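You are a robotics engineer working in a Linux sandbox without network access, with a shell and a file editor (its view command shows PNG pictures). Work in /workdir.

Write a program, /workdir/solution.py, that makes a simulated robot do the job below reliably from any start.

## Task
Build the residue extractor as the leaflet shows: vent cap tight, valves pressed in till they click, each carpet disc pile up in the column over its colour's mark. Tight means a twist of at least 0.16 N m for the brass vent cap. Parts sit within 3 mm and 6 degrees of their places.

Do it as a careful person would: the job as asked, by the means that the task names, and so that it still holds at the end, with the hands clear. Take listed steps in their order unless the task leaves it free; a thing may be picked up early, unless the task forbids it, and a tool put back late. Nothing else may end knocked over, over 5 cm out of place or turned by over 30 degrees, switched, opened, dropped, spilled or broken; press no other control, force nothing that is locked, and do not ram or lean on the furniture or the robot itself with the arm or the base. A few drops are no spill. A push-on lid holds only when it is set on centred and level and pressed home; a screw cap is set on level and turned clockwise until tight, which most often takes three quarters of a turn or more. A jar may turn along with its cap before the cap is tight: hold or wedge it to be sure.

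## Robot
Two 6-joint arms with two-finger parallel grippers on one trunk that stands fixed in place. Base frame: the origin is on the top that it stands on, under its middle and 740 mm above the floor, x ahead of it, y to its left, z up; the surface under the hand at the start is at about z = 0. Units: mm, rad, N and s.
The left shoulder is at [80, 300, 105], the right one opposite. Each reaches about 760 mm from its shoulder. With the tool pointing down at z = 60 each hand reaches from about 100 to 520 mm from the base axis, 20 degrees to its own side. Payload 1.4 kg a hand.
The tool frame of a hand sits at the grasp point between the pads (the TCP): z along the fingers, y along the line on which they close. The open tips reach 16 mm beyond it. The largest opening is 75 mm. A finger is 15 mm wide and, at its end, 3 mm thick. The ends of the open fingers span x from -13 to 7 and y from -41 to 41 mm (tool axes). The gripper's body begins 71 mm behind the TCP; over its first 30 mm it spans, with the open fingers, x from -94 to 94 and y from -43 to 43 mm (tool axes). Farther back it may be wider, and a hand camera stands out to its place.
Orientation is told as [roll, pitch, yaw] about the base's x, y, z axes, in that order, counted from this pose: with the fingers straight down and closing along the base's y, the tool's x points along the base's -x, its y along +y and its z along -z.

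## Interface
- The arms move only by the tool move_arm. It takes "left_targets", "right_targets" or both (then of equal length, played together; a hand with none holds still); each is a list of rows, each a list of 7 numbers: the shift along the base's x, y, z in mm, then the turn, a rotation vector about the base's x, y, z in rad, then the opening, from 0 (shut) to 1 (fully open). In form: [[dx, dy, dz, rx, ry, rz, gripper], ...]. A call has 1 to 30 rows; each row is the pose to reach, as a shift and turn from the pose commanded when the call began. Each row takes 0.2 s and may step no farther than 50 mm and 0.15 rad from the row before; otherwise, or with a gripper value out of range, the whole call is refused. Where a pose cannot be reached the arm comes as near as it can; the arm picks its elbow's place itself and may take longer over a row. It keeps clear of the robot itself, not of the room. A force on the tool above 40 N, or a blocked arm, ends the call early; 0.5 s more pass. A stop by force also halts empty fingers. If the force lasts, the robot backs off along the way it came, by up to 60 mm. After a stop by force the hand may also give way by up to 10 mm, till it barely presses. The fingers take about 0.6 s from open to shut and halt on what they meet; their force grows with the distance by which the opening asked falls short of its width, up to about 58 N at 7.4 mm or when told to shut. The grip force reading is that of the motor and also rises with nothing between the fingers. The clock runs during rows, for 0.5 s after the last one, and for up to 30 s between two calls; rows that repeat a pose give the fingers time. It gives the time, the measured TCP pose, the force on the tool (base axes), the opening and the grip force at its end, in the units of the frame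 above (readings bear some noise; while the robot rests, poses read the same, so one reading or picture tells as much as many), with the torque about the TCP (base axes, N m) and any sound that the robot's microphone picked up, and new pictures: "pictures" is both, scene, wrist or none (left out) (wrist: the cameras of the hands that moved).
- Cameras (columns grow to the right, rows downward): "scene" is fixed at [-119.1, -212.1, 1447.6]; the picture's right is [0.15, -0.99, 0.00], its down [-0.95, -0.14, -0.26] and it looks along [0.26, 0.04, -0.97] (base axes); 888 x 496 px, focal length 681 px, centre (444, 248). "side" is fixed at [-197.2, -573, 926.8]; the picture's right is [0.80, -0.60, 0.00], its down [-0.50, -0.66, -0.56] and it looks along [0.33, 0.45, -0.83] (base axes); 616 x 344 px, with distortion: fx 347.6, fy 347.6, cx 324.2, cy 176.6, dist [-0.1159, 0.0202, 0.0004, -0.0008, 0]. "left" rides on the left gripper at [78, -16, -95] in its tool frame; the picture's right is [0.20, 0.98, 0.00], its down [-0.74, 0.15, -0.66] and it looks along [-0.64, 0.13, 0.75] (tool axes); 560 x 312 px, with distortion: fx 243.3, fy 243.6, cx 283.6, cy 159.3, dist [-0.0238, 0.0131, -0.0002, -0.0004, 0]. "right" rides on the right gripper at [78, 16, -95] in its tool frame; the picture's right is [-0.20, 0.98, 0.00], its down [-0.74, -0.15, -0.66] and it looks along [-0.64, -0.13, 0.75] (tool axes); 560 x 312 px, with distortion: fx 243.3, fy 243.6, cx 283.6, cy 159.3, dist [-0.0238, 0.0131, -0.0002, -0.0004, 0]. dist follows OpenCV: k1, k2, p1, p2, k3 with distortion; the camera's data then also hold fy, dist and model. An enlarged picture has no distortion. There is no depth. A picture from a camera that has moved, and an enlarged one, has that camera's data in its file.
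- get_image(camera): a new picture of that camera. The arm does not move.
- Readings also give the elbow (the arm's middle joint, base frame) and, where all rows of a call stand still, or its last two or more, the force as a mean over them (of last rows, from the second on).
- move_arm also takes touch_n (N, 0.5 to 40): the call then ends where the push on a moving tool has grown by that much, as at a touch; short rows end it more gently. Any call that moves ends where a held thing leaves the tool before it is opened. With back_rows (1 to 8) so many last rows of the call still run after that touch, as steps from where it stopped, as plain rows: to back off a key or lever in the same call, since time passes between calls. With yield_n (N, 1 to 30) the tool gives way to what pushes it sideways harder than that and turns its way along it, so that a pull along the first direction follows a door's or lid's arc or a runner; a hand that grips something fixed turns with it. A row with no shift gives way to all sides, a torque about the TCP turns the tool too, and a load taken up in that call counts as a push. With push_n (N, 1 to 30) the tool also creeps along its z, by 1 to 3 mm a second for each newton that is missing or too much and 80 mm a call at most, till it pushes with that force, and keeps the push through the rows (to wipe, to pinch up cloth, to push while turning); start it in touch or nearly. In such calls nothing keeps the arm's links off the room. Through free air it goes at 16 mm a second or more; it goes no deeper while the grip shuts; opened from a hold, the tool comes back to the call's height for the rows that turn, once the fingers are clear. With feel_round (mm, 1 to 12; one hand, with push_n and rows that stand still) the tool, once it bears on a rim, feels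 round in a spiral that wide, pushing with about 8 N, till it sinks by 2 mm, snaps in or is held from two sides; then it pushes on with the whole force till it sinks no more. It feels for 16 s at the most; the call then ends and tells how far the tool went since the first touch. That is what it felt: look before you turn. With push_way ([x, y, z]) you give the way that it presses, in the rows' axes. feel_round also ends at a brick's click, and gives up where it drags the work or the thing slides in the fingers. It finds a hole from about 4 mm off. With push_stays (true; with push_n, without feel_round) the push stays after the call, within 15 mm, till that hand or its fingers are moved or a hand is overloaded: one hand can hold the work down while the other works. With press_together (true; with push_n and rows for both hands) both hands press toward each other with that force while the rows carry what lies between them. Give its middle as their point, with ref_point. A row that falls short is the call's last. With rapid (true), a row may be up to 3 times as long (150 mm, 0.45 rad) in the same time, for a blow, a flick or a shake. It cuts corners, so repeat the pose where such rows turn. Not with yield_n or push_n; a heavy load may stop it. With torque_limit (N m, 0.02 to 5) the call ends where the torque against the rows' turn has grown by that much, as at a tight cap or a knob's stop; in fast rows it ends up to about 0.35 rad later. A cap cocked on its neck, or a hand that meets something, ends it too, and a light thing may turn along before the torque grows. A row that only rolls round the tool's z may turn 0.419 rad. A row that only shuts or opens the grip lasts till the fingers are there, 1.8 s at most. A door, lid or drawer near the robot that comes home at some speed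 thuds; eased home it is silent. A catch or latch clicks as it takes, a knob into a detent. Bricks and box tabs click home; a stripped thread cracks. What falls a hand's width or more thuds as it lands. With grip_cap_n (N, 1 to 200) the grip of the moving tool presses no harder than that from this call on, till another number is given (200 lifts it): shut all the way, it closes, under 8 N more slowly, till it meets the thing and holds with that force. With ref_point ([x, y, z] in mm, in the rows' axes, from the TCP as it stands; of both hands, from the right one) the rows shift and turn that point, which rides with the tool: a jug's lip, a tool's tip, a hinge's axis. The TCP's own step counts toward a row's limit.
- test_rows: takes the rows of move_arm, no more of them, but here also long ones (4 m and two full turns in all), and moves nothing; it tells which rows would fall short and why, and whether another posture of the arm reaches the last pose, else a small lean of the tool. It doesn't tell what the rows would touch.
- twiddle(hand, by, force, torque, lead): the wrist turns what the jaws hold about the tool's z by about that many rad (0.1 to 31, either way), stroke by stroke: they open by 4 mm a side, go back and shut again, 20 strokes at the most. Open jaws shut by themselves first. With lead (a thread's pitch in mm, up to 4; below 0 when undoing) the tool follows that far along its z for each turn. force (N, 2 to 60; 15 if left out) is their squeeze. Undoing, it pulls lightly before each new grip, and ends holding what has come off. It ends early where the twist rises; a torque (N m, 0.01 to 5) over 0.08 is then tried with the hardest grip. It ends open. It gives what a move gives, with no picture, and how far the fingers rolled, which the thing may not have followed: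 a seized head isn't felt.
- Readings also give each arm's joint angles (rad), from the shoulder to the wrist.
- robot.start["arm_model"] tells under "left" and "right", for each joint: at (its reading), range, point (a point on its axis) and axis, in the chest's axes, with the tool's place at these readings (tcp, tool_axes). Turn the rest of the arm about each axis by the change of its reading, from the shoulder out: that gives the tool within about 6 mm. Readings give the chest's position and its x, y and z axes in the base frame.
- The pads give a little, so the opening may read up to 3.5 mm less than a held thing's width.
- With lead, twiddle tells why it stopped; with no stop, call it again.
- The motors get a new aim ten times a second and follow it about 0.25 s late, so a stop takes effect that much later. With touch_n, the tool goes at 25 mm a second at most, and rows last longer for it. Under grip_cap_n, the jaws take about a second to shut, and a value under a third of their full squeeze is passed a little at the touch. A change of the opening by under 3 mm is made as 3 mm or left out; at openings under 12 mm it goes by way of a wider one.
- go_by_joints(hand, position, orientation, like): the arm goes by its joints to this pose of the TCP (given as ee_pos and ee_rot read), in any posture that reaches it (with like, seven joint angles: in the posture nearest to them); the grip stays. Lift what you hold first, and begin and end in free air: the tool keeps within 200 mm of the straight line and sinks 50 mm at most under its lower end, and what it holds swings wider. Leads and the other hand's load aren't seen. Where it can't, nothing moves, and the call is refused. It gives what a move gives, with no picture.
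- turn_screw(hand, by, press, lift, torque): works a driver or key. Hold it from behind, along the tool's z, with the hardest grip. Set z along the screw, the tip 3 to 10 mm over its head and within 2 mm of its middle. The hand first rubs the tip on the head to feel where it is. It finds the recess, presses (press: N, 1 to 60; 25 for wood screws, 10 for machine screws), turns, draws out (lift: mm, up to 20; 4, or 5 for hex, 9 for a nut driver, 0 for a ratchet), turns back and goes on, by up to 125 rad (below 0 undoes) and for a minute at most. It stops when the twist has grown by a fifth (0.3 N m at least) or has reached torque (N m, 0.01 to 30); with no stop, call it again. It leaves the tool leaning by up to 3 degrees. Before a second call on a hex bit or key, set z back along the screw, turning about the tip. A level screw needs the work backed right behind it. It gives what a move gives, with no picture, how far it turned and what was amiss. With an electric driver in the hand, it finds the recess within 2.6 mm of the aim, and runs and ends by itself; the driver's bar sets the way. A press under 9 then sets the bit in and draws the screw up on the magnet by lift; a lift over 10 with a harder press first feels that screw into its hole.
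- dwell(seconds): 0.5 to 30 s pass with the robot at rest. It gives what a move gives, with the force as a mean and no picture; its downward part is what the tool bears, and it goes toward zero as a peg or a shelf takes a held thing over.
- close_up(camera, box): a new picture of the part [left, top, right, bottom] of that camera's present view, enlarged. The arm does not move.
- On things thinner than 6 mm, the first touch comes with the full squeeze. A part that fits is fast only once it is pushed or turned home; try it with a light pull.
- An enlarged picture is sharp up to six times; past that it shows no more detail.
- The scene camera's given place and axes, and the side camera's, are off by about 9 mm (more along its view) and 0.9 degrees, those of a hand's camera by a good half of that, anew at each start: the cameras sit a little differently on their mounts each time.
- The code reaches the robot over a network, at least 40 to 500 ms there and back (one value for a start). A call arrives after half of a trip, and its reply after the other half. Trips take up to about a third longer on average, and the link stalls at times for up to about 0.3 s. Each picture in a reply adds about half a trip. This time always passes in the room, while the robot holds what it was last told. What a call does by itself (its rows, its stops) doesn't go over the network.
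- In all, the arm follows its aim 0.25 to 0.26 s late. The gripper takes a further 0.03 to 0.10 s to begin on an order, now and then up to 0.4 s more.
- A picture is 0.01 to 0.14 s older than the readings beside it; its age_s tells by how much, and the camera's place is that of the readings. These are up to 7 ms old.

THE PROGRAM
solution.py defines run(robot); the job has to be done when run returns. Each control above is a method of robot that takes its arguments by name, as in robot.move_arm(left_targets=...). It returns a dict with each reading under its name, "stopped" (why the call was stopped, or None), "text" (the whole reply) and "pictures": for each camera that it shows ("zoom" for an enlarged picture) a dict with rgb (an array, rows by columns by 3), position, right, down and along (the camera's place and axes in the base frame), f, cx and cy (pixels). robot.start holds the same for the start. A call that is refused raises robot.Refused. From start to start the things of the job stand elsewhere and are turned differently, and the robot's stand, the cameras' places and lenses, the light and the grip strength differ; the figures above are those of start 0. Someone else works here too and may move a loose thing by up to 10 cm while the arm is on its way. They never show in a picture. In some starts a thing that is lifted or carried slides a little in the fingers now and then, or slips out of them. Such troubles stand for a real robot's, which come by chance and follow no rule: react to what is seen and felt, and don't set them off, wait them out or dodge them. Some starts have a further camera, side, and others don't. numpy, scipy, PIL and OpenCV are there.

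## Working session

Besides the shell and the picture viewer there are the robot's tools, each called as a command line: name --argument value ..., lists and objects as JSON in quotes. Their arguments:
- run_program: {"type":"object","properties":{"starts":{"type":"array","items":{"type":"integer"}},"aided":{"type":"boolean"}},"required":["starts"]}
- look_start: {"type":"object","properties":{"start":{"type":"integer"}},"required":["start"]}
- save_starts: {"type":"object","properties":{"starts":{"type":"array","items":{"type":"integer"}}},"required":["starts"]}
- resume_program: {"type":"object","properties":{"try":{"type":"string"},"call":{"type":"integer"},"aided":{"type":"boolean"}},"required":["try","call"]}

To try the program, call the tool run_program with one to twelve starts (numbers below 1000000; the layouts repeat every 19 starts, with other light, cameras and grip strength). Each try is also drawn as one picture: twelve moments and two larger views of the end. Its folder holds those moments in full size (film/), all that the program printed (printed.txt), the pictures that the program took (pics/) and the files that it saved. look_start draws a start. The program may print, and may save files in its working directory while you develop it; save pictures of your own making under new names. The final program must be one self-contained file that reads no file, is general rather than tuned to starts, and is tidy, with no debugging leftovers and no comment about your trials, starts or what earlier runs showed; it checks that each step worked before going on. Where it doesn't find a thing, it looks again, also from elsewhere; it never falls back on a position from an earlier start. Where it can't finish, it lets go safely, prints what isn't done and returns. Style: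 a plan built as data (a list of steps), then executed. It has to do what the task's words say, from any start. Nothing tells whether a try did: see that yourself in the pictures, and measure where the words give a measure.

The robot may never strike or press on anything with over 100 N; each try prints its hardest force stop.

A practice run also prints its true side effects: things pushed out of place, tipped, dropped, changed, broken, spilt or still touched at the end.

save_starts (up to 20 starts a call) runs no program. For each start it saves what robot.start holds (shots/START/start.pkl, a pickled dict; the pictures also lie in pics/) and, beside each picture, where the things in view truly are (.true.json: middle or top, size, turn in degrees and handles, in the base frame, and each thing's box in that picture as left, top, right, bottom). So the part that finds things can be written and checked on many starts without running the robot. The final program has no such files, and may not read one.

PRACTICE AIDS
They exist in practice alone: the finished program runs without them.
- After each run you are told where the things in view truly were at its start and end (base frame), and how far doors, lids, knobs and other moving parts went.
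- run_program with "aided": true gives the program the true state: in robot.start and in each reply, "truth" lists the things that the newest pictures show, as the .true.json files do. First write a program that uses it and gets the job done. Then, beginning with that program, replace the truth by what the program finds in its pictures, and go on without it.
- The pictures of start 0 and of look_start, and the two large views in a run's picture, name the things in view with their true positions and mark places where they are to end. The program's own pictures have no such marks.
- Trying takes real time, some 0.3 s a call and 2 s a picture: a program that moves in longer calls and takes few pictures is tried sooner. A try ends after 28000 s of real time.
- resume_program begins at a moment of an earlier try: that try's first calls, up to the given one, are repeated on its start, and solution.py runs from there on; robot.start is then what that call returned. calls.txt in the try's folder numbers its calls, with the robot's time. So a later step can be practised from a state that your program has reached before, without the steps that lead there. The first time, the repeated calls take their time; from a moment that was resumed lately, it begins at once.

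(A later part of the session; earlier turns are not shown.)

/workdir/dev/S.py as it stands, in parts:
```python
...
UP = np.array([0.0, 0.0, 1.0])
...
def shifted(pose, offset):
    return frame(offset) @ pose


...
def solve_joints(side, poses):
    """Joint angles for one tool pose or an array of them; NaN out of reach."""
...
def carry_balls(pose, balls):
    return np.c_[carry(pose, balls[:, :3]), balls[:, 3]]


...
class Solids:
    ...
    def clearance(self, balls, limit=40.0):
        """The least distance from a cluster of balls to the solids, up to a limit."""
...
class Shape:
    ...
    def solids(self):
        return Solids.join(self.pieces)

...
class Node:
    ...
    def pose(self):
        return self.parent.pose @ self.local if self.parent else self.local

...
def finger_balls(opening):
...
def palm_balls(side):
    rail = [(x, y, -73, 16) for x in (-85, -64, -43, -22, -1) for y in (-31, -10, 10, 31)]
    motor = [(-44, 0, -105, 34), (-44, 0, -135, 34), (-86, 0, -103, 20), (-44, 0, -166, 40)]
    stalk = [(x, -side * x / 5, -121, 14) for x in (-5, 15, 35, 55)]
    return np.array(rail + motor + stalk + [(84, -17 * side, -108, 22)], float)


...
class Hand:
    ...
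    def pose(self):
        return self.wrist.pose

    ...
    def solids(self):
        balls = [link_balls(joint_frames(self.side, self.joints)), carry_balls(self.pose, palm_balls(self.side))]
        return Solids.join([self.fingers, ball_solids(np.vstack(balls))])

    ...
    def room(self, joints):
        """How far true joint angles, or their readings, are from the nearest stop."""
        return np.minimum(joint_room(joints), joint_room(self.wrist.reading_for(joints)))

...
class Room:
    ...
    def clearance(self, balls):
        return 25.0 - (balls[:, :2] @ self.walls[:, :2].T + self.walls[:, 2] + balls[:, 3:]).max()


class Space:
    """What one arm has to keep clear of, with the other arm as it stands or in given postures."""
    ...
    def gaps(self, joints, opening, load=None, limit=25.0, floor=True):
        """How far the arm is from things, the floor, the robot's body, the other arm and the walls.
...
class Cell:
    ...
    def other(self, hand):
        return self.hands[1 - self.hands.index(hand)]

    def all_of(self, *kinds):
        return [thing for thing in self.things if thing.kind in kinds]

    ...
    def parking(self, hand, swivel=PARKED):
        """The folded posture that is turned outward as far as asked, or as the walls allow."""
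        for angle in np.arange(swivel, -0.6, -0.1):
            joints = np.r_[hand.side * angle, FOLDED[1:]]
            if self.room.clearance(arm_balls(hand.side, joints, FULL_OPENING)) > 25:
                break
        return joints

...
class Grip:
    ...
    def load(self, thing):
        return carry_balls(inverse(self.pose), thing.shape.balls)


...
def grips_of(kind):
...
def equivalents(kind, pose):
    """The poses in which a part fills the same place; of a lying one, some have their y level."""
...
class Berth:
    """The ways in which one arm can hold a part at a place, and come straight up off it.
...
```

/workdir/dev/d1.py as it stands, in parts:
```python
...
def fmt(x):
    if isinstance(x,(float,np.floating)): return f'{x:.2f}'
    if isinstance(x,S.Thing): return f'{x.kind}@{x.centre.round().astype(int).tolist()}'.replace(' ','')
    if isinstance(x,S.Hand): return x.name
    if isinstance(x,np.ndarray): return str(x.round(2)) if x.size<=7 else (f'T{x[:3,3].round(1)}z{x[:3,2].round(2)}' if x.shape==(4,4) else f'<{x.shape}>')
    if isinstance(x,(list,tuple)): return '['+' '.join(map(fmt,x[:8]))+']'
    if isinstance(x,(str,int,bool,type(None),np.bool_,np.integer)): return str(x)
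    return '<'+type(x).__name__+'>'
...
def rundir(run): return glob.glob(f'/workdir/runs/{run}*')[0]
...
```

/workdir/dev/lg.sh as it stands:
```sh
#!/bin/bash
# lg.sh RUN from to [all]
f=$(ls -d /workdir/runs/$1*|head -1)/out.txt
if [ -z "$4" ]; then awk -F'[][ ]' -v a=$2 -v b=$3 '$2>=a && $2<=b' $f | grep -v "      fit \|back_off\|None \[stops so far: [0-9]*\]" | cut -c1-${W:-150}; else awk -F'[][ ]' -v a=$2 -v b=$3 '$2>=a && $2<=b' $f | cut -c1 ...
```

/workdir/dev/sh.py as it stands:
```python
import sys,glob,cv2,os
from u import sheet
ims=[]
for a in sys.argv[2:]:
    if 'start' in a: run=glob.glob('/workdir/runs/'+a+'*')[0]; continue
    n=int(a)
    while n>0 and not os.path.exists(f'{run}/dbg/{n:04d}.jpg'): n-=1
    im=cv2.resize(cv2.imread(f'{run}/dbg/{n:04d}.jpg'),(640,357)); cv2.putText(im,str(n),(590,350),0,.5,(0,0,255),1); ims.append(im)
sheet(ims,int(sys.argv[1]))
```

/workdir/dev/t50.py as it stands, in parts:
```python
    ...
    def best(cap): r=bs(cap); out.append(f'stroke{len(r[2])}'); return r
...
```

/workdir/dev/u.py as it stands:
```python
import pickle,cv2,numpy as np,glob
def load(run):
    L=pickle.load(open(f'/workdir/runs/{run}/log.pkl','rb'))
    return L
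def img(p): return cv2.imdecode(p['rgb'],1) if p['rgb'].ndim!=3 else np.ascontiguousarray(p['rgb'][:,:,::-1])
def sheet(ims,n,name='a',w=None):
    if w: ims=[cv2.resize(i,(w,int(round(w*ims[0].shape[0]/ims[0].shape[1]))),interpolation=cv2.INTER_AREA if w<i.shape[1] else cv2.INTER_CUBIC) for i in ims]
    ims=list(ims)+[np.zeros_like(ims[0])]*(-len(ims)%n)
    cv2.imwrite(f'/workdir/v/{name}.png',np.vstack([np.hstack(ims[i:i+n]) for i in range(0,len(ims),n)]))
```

```bash
cd /workdir/dev; cat ../src/p5_body.py | sed -n 1,93p; cat > t102.py <<'E'
from d1 import *
import sys,collections
def why(c,t,hands=None):
    grips=grips_of(t.kind)
    for h in hands or c.hands:
        sp=Space(c,h,[t],postures=[c.parking(c.other(h))]); b=Berth(sp,grips,equivalents(t.kind,t.pose))
        J=solve_joints(h.side,b.tools); R=h.room(J)
        ok=np.argwhere(np.isfinite(b.rough)); cnt=collections.Counter(); best=[]
        for g,p in ok[np.random.default_rng(0).permutation(len(ok))[:300]]:
            G=np.min([sp.gaps(solve_joints(h.side,shifted(b.tools[g,p],UP*z)),grips[g].width+8,floor=False) for z in (0,15,30)],0)
            cnt[['things','floor','body','other','walls'][G.argmin()] if G.min()<.8 else 'ok']+=1
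            best.append((G.min(),G.round(0),round(math.degrees(grips[g].lean)),J[g,p].round(2)))
        print(h.name,fmt(t),'in range',(R>0.06).sum(),'best room',np.nanmax(R).round(2),'rough ok',len(ok),dict(cnt))
        for x in sorted(best,key=lambda x:-x[0])[:2]: print('    ',*x[1:])
if __name__=='__main__':
    job=pickle.load(open(f'{rundir(sys.argv[1])}/cp/{int(sys.argv[2]):04d}.pkl','rb')); c=job.cell
    for t in c.all_of(sys.argv[3]):
        if not t.parent: why(c,t)
E
python t102.py 026_start252 698 vial; ls ../runs/026_start255/cp | tr '\n' ' '; python - <<'E'
import json
print([(t['name'],t['centre']) for t in json.load(open('/workdir/shots/5/pics/000_scene.true.json'))['things'] if 'vial' in t['name']])
E
```

```text
# ------------------------------------------------------- the robot's own body

FULL_OPENING = 75.0
FINGER_TIP, FINGER_FRONT = 15.5, 7.0


def finger_back(z):
    return np.interp(z, (-60, -50, -40, -20, 0, FINGER_TIP), (-96, -90, -66, -42, -20, -6))


def finger_thickness(z):
    return np.interp(z, (-60, -42, -12, FINGER_TIP), (27, 20, 7.7, 2.8))


@lru_cache(maxsize=64)
def finger_shape(opening):
    """The fingers as the hand's own camera sees them, in the tool frame."""
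    tip, outer, knee = (5.8, 0.1, 14.3), (6.5, 2.8, 14.9), (6.6, 7.7, -13.4)
    heel, waist = (-6.4, 0.1, 14), [(6.6, 1.4, -13.4), (-29.2, 0.7, -13.4), (-29.2, 5, -13.4)]
    root = list(itertools.product((7, -70), (3, 28), (-62,)))
    shape = Shape().box((-98, 12), (-43, 43), (-86, -61))
    for sign in (-1, 1):
        def placed(*corners):
            return (np.array(corners) + [0, opening / 2, 0]) * [1, sign, 1]
        shape.line(*placed((6.9, 19.7, -43), knee, outer, tip, heel, (-36.3, 0.8, -22)))
        shape.bulk(placed(tip, outer, knee, heel, (-6.4, 2.8, 14), *waist))
        shape.bulk(placed(knee, *waist, *root))
    return shape


@lru_cache(maxsize=64)
def finger_balls(opening):
    balls = []
    for z in (14, 11, 7.5, 3.5, -1, -6, -12, -19, -28, -38, -50):
        radius = finger_thickness(z) / 2
        back, front = finger_back(z) + radius, FINGER_FRONT - radius
        for x in (back, *spaced([back], [front], 2 * radius + 1)[:, 0]):
            balls += [(x, sign * (opening / 2 + radius), z, radius) for sign in (-1, 1)]
    return np.array(balls)


@lru_cache(maxsize=2)
def palm_balls(side):
    rail = [(x, y, -73, 16) for x in (-85, -64, -43, -22, -1) for y in (-31, -10, 10, 31)]
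    motor = [(-44, 0, -105, 34), (-44, 0, -135, 34), (-86, 0, -103, 20), (-44, 0, -166, 40)]
    stalk = [(x, -side * x / 5, -121, 14) for x in (-5, 15, 35, 55)]
    return np.array(rail + motor + stalk + [(84, -17 * side, -108, 22)], float)


UPPER_ARM = np.array([(0, 0, 0, 48), (-4, 0, 50, 46)] + [(-4, 0, z, 38) for z in np.linspace(100, 264, 4)])
FOREARM = np.array([(-60, 0, z, 38) for z in np.linspace(30, 245, 6)])
WRIST_MOTOR = np.array([(x, y, z, 19.0) for x in (-54, -77)
                        for y, z in ((0, 87), (15, 77), (-15, 77), (12, 58), (-12, 58), (0, 44))])


def link_balls(frames):
    """Balls along the upper arm (first six), the forearm and the motor beside the wrist."""
    return np.vstack([carry_balls(pose, balls) for pose, balls in zip(frames[1:], (UPPER_ARM, FOREARM, WRIST_MOTOR))])


def arm_balls(side, joints, opening):
    frames = joint_frames(side, joints)
    hand = np.vstack([palm_balls(side), finger_balls(round(opening))[::3] + [0, 0, 0, 4]])
    return np.vstack([link_balls(frames), carry_balls(frames[-1], hand)])


def ball_gap(one, other):
    apart = norm(one[:, None, :3] - other[:, :3], axis=2)
    return float((apart - one[:, 3:] - other[:, 3]).min())


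def ball_solids(balls):
    """Solids that enclose the balls."""
    planes = np.repeat(Shape().box((-1, 1), (-1, 1), (-1, 1)).solids.planes, len(balls), axis=0)
    planes[..., 3] = -np.einsum("nfi,ni->nf", planes[..., :3], balls[:, :3]) - balls[:, 3:]
    return Solids(planes, balls * [1, 1, 1, 1.25], np.ones(len(balls), bool))


def stand_shape():
    """The trunk, which leans back, and the turrets of the arms."""
    shape = Shape().turned((48, 0), (48, 32), (36, 32), (30, 105))
    for heights in ((100, 250), (250, 400), (400, 550), (550, 750)):
        shape.bulk([(x + 33 - z / 3, y, z) for x in (-22, 22) for y in (-22, 22) for z in heights])
    for side in SIDES.values():
        x, y, _ = arm_root(side)
        shape.turned((38, 0), (38, 50), (50, 60), (50, 145), at=(x, y))
    return shape


STAND = stand_shape().solids
KEEP_OUT = np.array([(60, 300 * side + y, 36.5, 42) for side in SIDES.values() for y in range(-72, 73, 24)]
                    + [(32 * math.cos(angle), 32 * math.sin(angle), 30, 30) for angle in np.arange(0, 6.2, 0.7)]
                    + [(0.38 * (72 - z), 0, z, 35) for z in range(60, 480, 30)])
left vial@[78,386,28] in range 746 best room 0.34 rough ok 493 {'body': 291, 'things': 9}
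     [  7.  25. -16.  25.  25.] 32 [ 1.1  -0.15  2.36  1.31 -0.07  0.31]
     [  6.  25. -18.  25.  25.] 16 [ 1.2  -0.45  2.45  1.26  0.    0.42]
right vial@[78,386,28] in range 168 best room 1.09 rough ok 17 {'other': 3, 'body': 7, 'things': 7}
     [-49.  14. -49. -12.  25.] 56 [ 1.47  1.14  0.66  0.43 -0.41 -0.51]
     [-50.  18. -49. -10.  25.] 56 [ 1.47  1.12  0.68  0.42 -0.41 -0.51]
0183.pkl 0223.pkl 0290.pkl 0323.pkl 0402.pkl 0449.pkl 0509.pkl 0552.pkl 0605.pkl 0628.pkl 0675.pkl 0732.pkl 0781.pkl 0826.pkl 0863.pkl 0905.pkl 1010.pkl 1030.pkl 1045.pkl 1092.pkl 1137.pkl 1183.pkl 1228.pkl 1275.pkl 1380.pkl 1424.pkl 1523.pkl 1647.pkl 1745.pkl 2081.pkl 2176.pkl 2304.pkl 2440.pkl [('orange vial rack', [415.0, 59.0, 31.0]), ('collecting vial', [146.0, 67.0, 28.0]), ('collecting vial', [33.0, -111.0, 28.0]), ('collecting vial', [348.0, -218.0, 28.0]), ('collecting vial', [156.0, -168.0, 28.0])]
```

```bash
cd /workdir/dev; python t102.py 026_start255 1030 valve;  python t102.py 026_start255 2081 disc | grep -A2 "disc@.1[34]"; ./lg.sh 026_start255 863 1046 | grep -v "NOFIT\|inspect\|face\|steer\|placing\|line_up\|watchers\|sightings" | cut -c1-120; ./lg.sh 026_start255 1523 2305 | grep -v "NOFIT\|inspect\|face\|steer\|placing\|line_up\|watchers\|sightings\|visit" | cut -c1-120
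```

```text
left valve@[363,-49,9] in range 129 best room 1.16 rough ok 22 {'things': 22}
     [-4. 25. 25. 25. 25.] 80 [-0.78  0.57  1.52  0.74  0.06 -0.81]
     [-5. 25. 25. 25. 25.] 80 [-0.86  0.77  1.16  1.1  -0.14 -0.84]
right valve@[363,-49,9] in range 140 best room 1.06 rough ok 30 {'things': 30}
     [-2. 25. 25. 25. 25.] 88 [0.73 0.78 1.18 1.33 0.22 0.75]
     [-2. 25. 25. 25. 25.] 88 [0.73 0.79 1.16 1.34 0.22 0.75]
left disc@[134,-338,6] in range 220 best room 1.15 rough ok 8 {'body': 6, 'things': 2}
     [-14.   7. -22. -21.  25.] 48 [-1.38  1.01  0.92  0.43  0.33  0.31]
     [-14.   5. -23. -21.  25.] 48 [-1.39  1.02  0.91  0.42  0.33  0.31]
right disc@[134,-338,6] in range 1322 best room 0.51 rough ok 638 {'body': 225, 'things': 65, 'ok': 9, 'walls': 1}
     [ 6. 25. 11. 25. 25.] 24 [-0.96 -0.07  2.49  1.12 -0.14  0.32]
     [ 4. 25.  4. 25. 25.] 24 [-0.81 -0.02  2.46  1.11 -0.1   0.22]
[863 984s] ===== set valve 3 into its port cpu 92.54
[899 984s]   PICK left valve@[352,235,8] final lean 80 h 27 cost 2.52 2.17
[903 1001s]   recheck left valve@[352,235,8]
[904 1001s]   confirm left valve@[352,235,8] 0.48
[905 1001s]   TROUBLE there is no room for the fingers at the valve
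[905 1001s] ===== set valve 3 into its port cpu 95.52
[905 1001s]   recover 0
[963 1007s]   PICK left valve@[353,234,9] final lean 88 h 27 cost 3.45 2.32
[965 1017s]   recheck left valve@[353,234,9]
[966 1017s]   confirm left valve@[353,234,9] 0.48
[971 1022s]     pinch 17.70 of 19 F 57.90
[972 1024s]   insert left <Seat> <Stance>
[1004 1054s]     pushed [ 0.02 -0.26 -8.07] 
[1006 1054s]   enter left [left right] <Seat> -> True
[1010 1058s]   verify <Seat> valve@[282,-85,132] [left right] -> True
[1010 1058s] ===== press valve 3 in till it clicks cpu 100.82
[1021 1075s]     pinch 17.70 of 19 F 58.20
[1026 1080s]   ! move_arm None [heard: snap]
[1028 1081s]     pushed [ 0.03  0.21 -5.09] heard: snap
[1030 1085s] ===== set valve 4 into its port cpu 101.57
[1045 1085s]   clearing_trip [valve@[363,-49,9]]
[1045 1085s]   doubt [363.43 -49.35   9.49] 40
[1045 1085s]   TROUBLE no way was found to bring a valve to its place
[1045 1085s] ===== set valve 4 into its port cpu 103.50
[1045 1085s]   recover 0
[1523 1446s]   verify <Seat> disc@[285,-164,193] [right left] -> True
[1523 1446s] ===== put the yellow disc into its column cpu 130.41
[1640 1446s]   PICK right disc@[128,-284,6] to T[  60. -100.    0.]z[0. 0. 1.] lean 40 h 10 cost 1.01 0.57
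[1644 1476s]   recheck right disc@[128,-284,6]
[1645 1476s]   confirm right disc@[128,-284,6] 0.48
[1647 1476s]   TROUBLE there is no room for the fingers at the disc
[1647 1476s] ===== put the yellow disc into its column cpu 139.13
[1647 1476s]   recover 0
[1738 1483s]   PICK right disc@[127,-284,6] to T[  60. -100.    0.]z[0. 0. 1.] lean 40 h 10 cost 3.75 0.57
[1740 1503s]   recheck right disc@[127,-284,6]
[1741 1503s]   confirm right disc@[127,-284,6] 0.48
[1742 1503s]   forget disc@[127,-284,6]
[1742 1503s]   examine right [ 127.39 -283.67    6.03]
[1743 1503s]   sweep right <(3156,)>
[1745 1503s]   TROUBLE the disc is no longer where it was
[1745 1503s] ===== put the yellow disc into its column cpu 148.78
[1745 1503s]   recover 0
[1749 1510s]   complete
[1752 1515s]   examine right [ 190.51 -384.32   18.7 ]
[1753 1515s]   sweep right <(3156,)>
[1763 1533s]   confirm left disc@[134,-338,6]
[1875 1533s]   clearing_trip [disc@[134,-338,6]]
[2059 1533s]   PICK right disc@[158,-398,8] to T[ 60. 100.   0.]z[0. 0. 1.] lean 16 h 10 cost 0.95 0.01
[2064 1581s]   recheck right disc@[158,-398,8]
[2065 1581s]   confirm right disc@[158,-398,8] 0.48
[2071 1588s]     pinch 20.00 of 19.50 F 8.90
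[2072 1591s]   set_down right <Stance>
[2080 1608s]   confirm right disc@[61,103,6] 0.48
[2081 1608s] ===== put the yellow disc into its column cpu 164.37
[2176 1608s]   clearing_trip [disc@[134,-338,6]]
[2176 1608s]   doubt [ 134.12 -338.39    6.03] 40
[2176 1608s]   TROUBLE no way was found to bring a disc to its place
[2176 1608s] ===== put the yellow disc into its column cpu 174.15
[2176 1608s]   recover 0
[2181 1636s]   complete
[2297 1656s]   PICK right disc@[134,-338,6] to T[ 400. -200.    0.]z[0. 0. 1.] lean 24 h 7 cost 2.30 0.11
[2301 1684s]   recheck right disc@[134,-338,6]
[2302 1684s]   confirm right disc@[134,-338,6] 0.48
[2304 1684s]   TROUBLE there is no room for the fingers at the disc
[2304 1684s] ===== put the yellow disc into its column cpu 185.67
[2304 1684s]   SKIPPING put the yellow disc into its column
[2304 1684s]   recover 0
```

```bash
cd /workdir/dev; python - <<'E'
import json
print([(t['name'][:12],t['centre'],t['tilt']) for t in json.load(open('/workdir/shots/8/pics/000_scene.true.json'))['things'] if 'disc' in t['name'] or 'valve' in t['name']])
E
grep -n "valve@.3[67]" ../runs/026_start255/out.txt | head -8 | cut -c1-150; python sh.py 2 026_start255 1645 1646 1741 1742 2302 2303; ls ../runs/026_start255/film | head -20
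```

```text
[('blue carpet ', [409.0, -479.0, 7.0], 0), ('yellow carpe', [134.0, -286.0, 7.0], 0), ('red carpet d', [162.0, -401.0, 7.0], 0), ('green carpet', [197.0, -213.0, 7.0], 0), ('teal flow va', [373.0, -57.0, 10.0], 90), ('teal flow va', [546.0, 240.0, 10.0], 90)]
42:[61 62s]   confirm left valve@[372,-55,9]
44:[62 62s]   forget valve@[372,-55,9]
172:[161 176s]   confirm left valve@[364,230,10]
200:[177 190s]   confirm right valve@[368,-54,9]
638:[515 630s]   confirm right valve@[365,-52,10]
640:[516 630s]   forget valve@[365,-52,10]
714:[564 692s]   confirm right valve@[365,-51,9]
1020:[1045 1085s]   clearing_trip [valve@[363,-49,9]]
00_0s.png
01_51s.png
02_105s.png
03_178s.png
04_288s.png
05_450s.png
06_700s.png
07_863s.png
08_1065s.png
09_1310s.png
10_1612s.png
11_1925s.png
```

View /workdir/v/a.png

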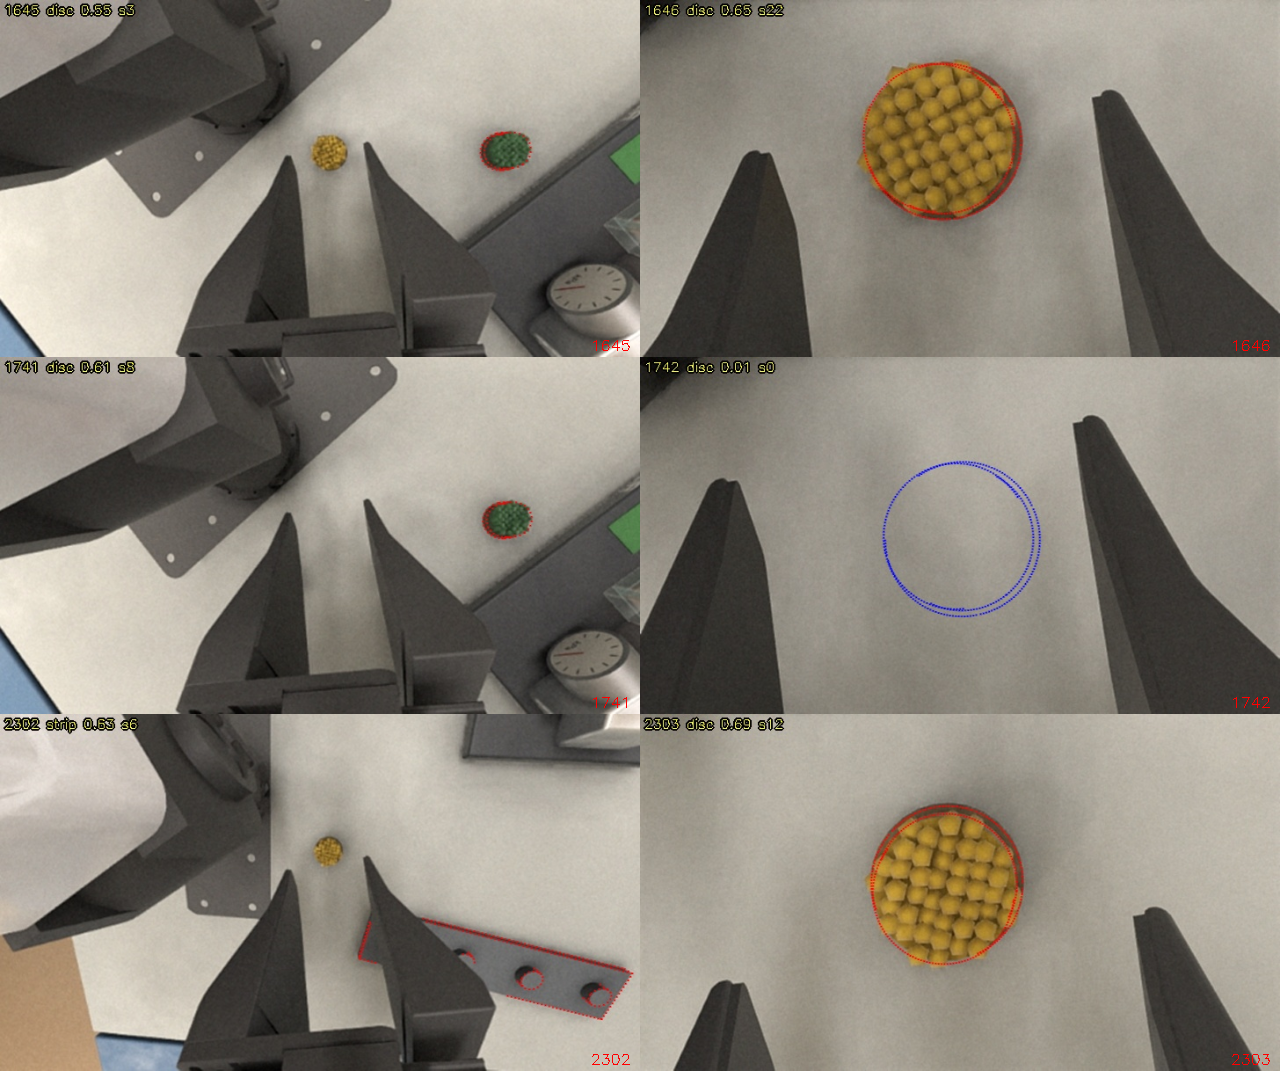

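View /workdir/shots/8/pics/000_scene.png

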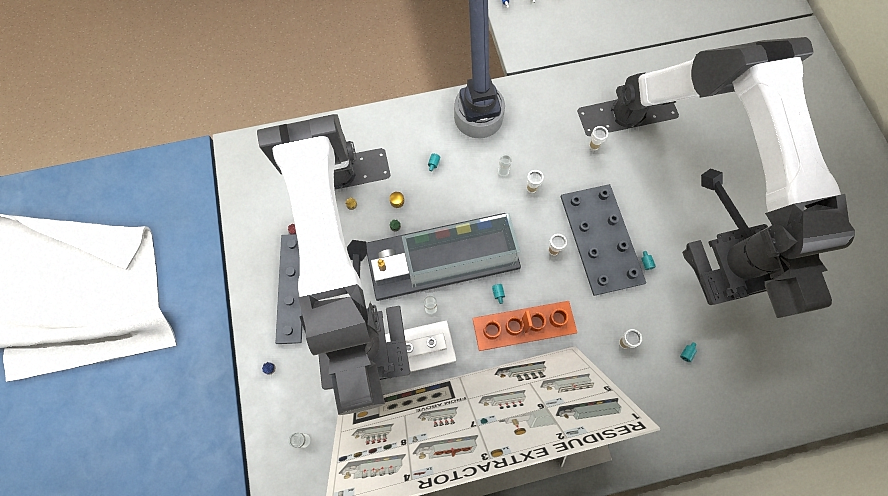

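```bash
cd /workdir; cp -r src src_bak4; cd dev; sed -n 95,171p ../src/p1_geometry.py; cat > t103.py <<'E'
from d1 import *
import sys
job=pickle.load(open(f'{rundir(sys.argv[1])}/cp/{int(sys.argv[2]):04d}.pkl','rb')); c=job.cell
t=[t for t in c.all_of(sys.argv[3]) if not t.parent][0]; print(t.pose.round(2)); grips=grips_of(t.kind)
for h in c.hands[1:]:
    sp=Space(c,h,[t],postures=[c.parking(c.other(h))]); b=Berth(sp,grips,equivalents(t.kind,t.pose))
    for g,p in np.argwhere(np.isfinite(b.rough)):
        T=b.tools[g,p]; out=[]
        for nm,balls in (('fing',finger_balls(round(grips[g].width+8))),('palm',palm_balls(h.side))):
            o=min((o for o in c.things if o is not t),key=lambda o:o.solids.clearance(carry_balls(T,balls),60))
            out+=[nm,o.kind,round(o.solids.clearance(carry_balls(T,balls),60))]
        print(round(math.degrees(grips[g].lean)),grips[g].height,T[:3,2].round(1),T[:3,0].round(1),*out)
E
python t103.py 026_start255 1030 valve
```

```text
def cross_matrix(v):
    return np.array([[0, -v[2], v[1]], [v[2], 0, -v[0]], [-v[1], v[0], 0]])


def spaced(start, end, step):
    """Evenly spaced points after start, up to and including end."""
    start, end = np.asarray(start, float), np.asarray(end, float)
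    count = max(1, math.ceil(np.max(np.abs(end - start) / step)))
    return start + (end - start) * np.arange(1, count + 1)[:, None] / count


# -------------------------------------------------------------- kinematics

SIDES = {"left": 1, "right": -1}
FINGERS_DOWN = np.diag([-1.0, 1.0, -1.0])
JOINT_AXES = (2, 1, 1, 1, 0, 2)
LINKS = ((20, 0, 0), (0, 0, 264), (-60, 0, 245), (0, 0, 74), (0, 0, 0), (44, 0, 166.3))
JOINT_LOW = np.array([-2.583, -1.535, 0.035, -1.535, -1.535, -2.059])
JOINT_HIGH = np.array([2.583, 2.059, 3.054, 1.535, 1.535, 2.059])


def arm_root(side):
    return np.array([60.0, 300.0 * side, 105.0])


def joint_frames(side, joints):
    """The frame after each of the six joints, then that of the tool."""
    pose, frames = frame(arm_root(side)), []
    for axis, angle, link in zip(JOINT_AXES, joints, LINKS):
        pose = pose @ turn(axis, angle)
        frames.append(pose)
        pose = pose @ frame(link)
    return frames + [pose]


def tool_pose(side, joints):
    return joint_frames(side, joints)[-1]


def joint_twists(side, joints, point):
    """How a point on the tool shifts and turns with each joint (6 x 6)."""
    frames = np.array(joint_frames(side, joints)[:6])
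    axes = frames[range(6), :3, JOINT_AXES]
    return np.c_[np.cross(axes, point - frames[:, :3, 3]), axes].T


def solve_joints(side, poses):
    """Joint angles for one tool pose or an array of them; NaN out of reach."""
    axes = poses[..., :3, :3]
    wrist = poses[..., :3, 3] - axes @ LINKS[5] - arm_root(side)
    swivel = np.arctan2(wrist[..., 1], wrist[..., 0])
    cos, sin = np.cos(swivel)[..., None], np.sin(swivel)[..., None]
    ahead = cos * axes[..., 0, :] + sin * axes[..., 1, :]
    across = cos * axes[..., 1, :] - sin * axes[..., 0, :]
    pitch = (np.arctan2(ahead[..., 2], axes[..., 2, 2]) + 0.5) % (2 * np.pi) - 0.5
    out = np.hypot(wrist[..., 0], wrist[..., 1]) - LINKS[0][0] - LINKS[3][2] * np.sin(pitch)
    high = wrist[..., 2] - LINKS[3][2] * np.cos(pitch)
    upper, fore = LINKS[1][2], norm(LINKS[2])
    with np.errstate(invalid="ignore"):
        bend = np.arccos((out ** 2 + high ** 2 - upper ** 2 - fore ** 2) / (2 * upper * fore))
    shoulder = np.arctan2(out, high) - np.arctan2(fore * np.sin(bend), upper + fore * np.cos(bend))
    elbow = bend - math.atan2(LINKS[2][0], LINKS[2][2])
    return np.stack([swivel, shoulder, elbow, pitch - shoulder - elbow,
                     -np.arcsin(np.clip(across[..., 2], -1, 1)),
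                     np.arctan2(across[..., 0], across[..., 1])], axis=-1)


def within_stops(joints):
    return np.clip(joints, JOINT_LOW + 0.004, JOINT_HIGH - 0.004)


def joint_room(joints):
    """How far the joints are from their nearest stop; negative beyond it."""
    room = np.minimum(joints - JOINT_LOW, JOINT_HIGH - joints).min(axis=-1)
    return np.nan_to_num(room, nan=-1.0)
[[  0.01  -0.01  -1.   380.43]
 [ -0.    -1.     0.01 -49.44]
 [ -1.     0.    -0.01   9.61]
 [  0.     0.     0.     1.  ]]
96 27 [-0.1  0.  -1. ] [-1.   0.   0.1] fing base 21 palm lid -6
96 27 [-0.1  0.3 -1. ] [-1.  -0.   0.1] fing base 21 palm valve -13
96 27 [-0.1  0.  -1. ] [-1.   0.   0.1] fing base 20 palm lid -9
88 27 [ 0. -0. -1.] [-1.  0. -0.] fing base 21 palm lid -9
88 27 [ 0.  -0.3 -1. ] [-1. -0. -0.] fing base 21 palm lid -2
88 27 [ 0.   0.3 -1. ] [-1.  0. -0.] fing base 21 palm valve -7
88 27 [ 0. -0. -1.] [-1.  0. -0.] fing base 19 palm lid -8
80 27 [ 0.2 -0.  -1. ] [-1.   0.  -0.2] fing base 16 palm lid -5
80 27 [ 0.2 -0.3 -1. ] [-1.  -0.  -0.2] fing base 16 palm lid -12
80 27 [ 0.2  0.3 -1. ] [-1.   0.  -0.2] fing base 16 palm valve -7
80 27 [ 0.2 -0.  -1. ] [-1.   0.  -0.2] fing base 15 palm lid -9
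72 27 [ 0.3 -0.  -0.9] [-0.9  0.  -0.3] fing base 7 palm lid -14
64 27 [ 0.4 -0.  -0.9] [-0.9  0.  -0.4] fing base -1 palm base -17
56 27 [ 0.6 -0.  -0.8] [-0.8  0.  -0.6] fing base -9 palm lid -15
48 27 [ 0.7 -0.  -0.7] [-0.7  0.  -0.7] fing base -15 palm base -16
96 23 [-0.1  0.  -1. ] [-1.   0.   0.1] fing base 25 palm lid -6
96 23 [-0.1  0.3 -1. ] [-1.  -0.   0.1] fing base 25 palm valve -12
96 23 [-0.1  0.  -1. ] [-1.   0.   0.1] fing base 24 palm lid -9
88 23 [ 0. -0. -1.] [-1.  0. -0.] fing base 25 palm lid -12
88 23 [ 0.  -0.3 -1. ] [-1. -0. -0.] fing base 25 palm lid -2
88 23 [ 0.   0.3 -1. ] [-1.  0. -0.] fing base 25 palm lid -7
88 23 [ 0. -0. -1.] [-1.  0. -0.] fing base 23 palm lid -11
80 23 [ 0.2 -0.  -1. ] [-1.   0.  -0.2] fing base 20 palm lid -8
80 23 [ 0.2 -0.3 -1. ] [-1.  -0.  -0.2] fing base 20 palm lid -12
80 23 [ 0.2  0.3 -1. ] [-1.   0.  -0.2] fing base 20 palm valve -8
80 23 [ 0.2 -0.  -1. ] [-1.   0.  -0.2] fing base 19 palm lid -9
72 23 [ 0.3 -0.  -0.9] [-0.9  0.  -0.3] fing base 11 palm lid -17
64 23 [ 0.4 -0.  -0.9] [-0.9  0.  -0.4] fing base 3 palm base -15
56 23 [ 0.6 -0.  -0.8] [-0.8  0.  -0.6] fing base -5 palm lid -16
48 23 [ 0.7 -0.  -0.7] [-0.7  0.  -0.7] fing base -12 palm base -17
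```

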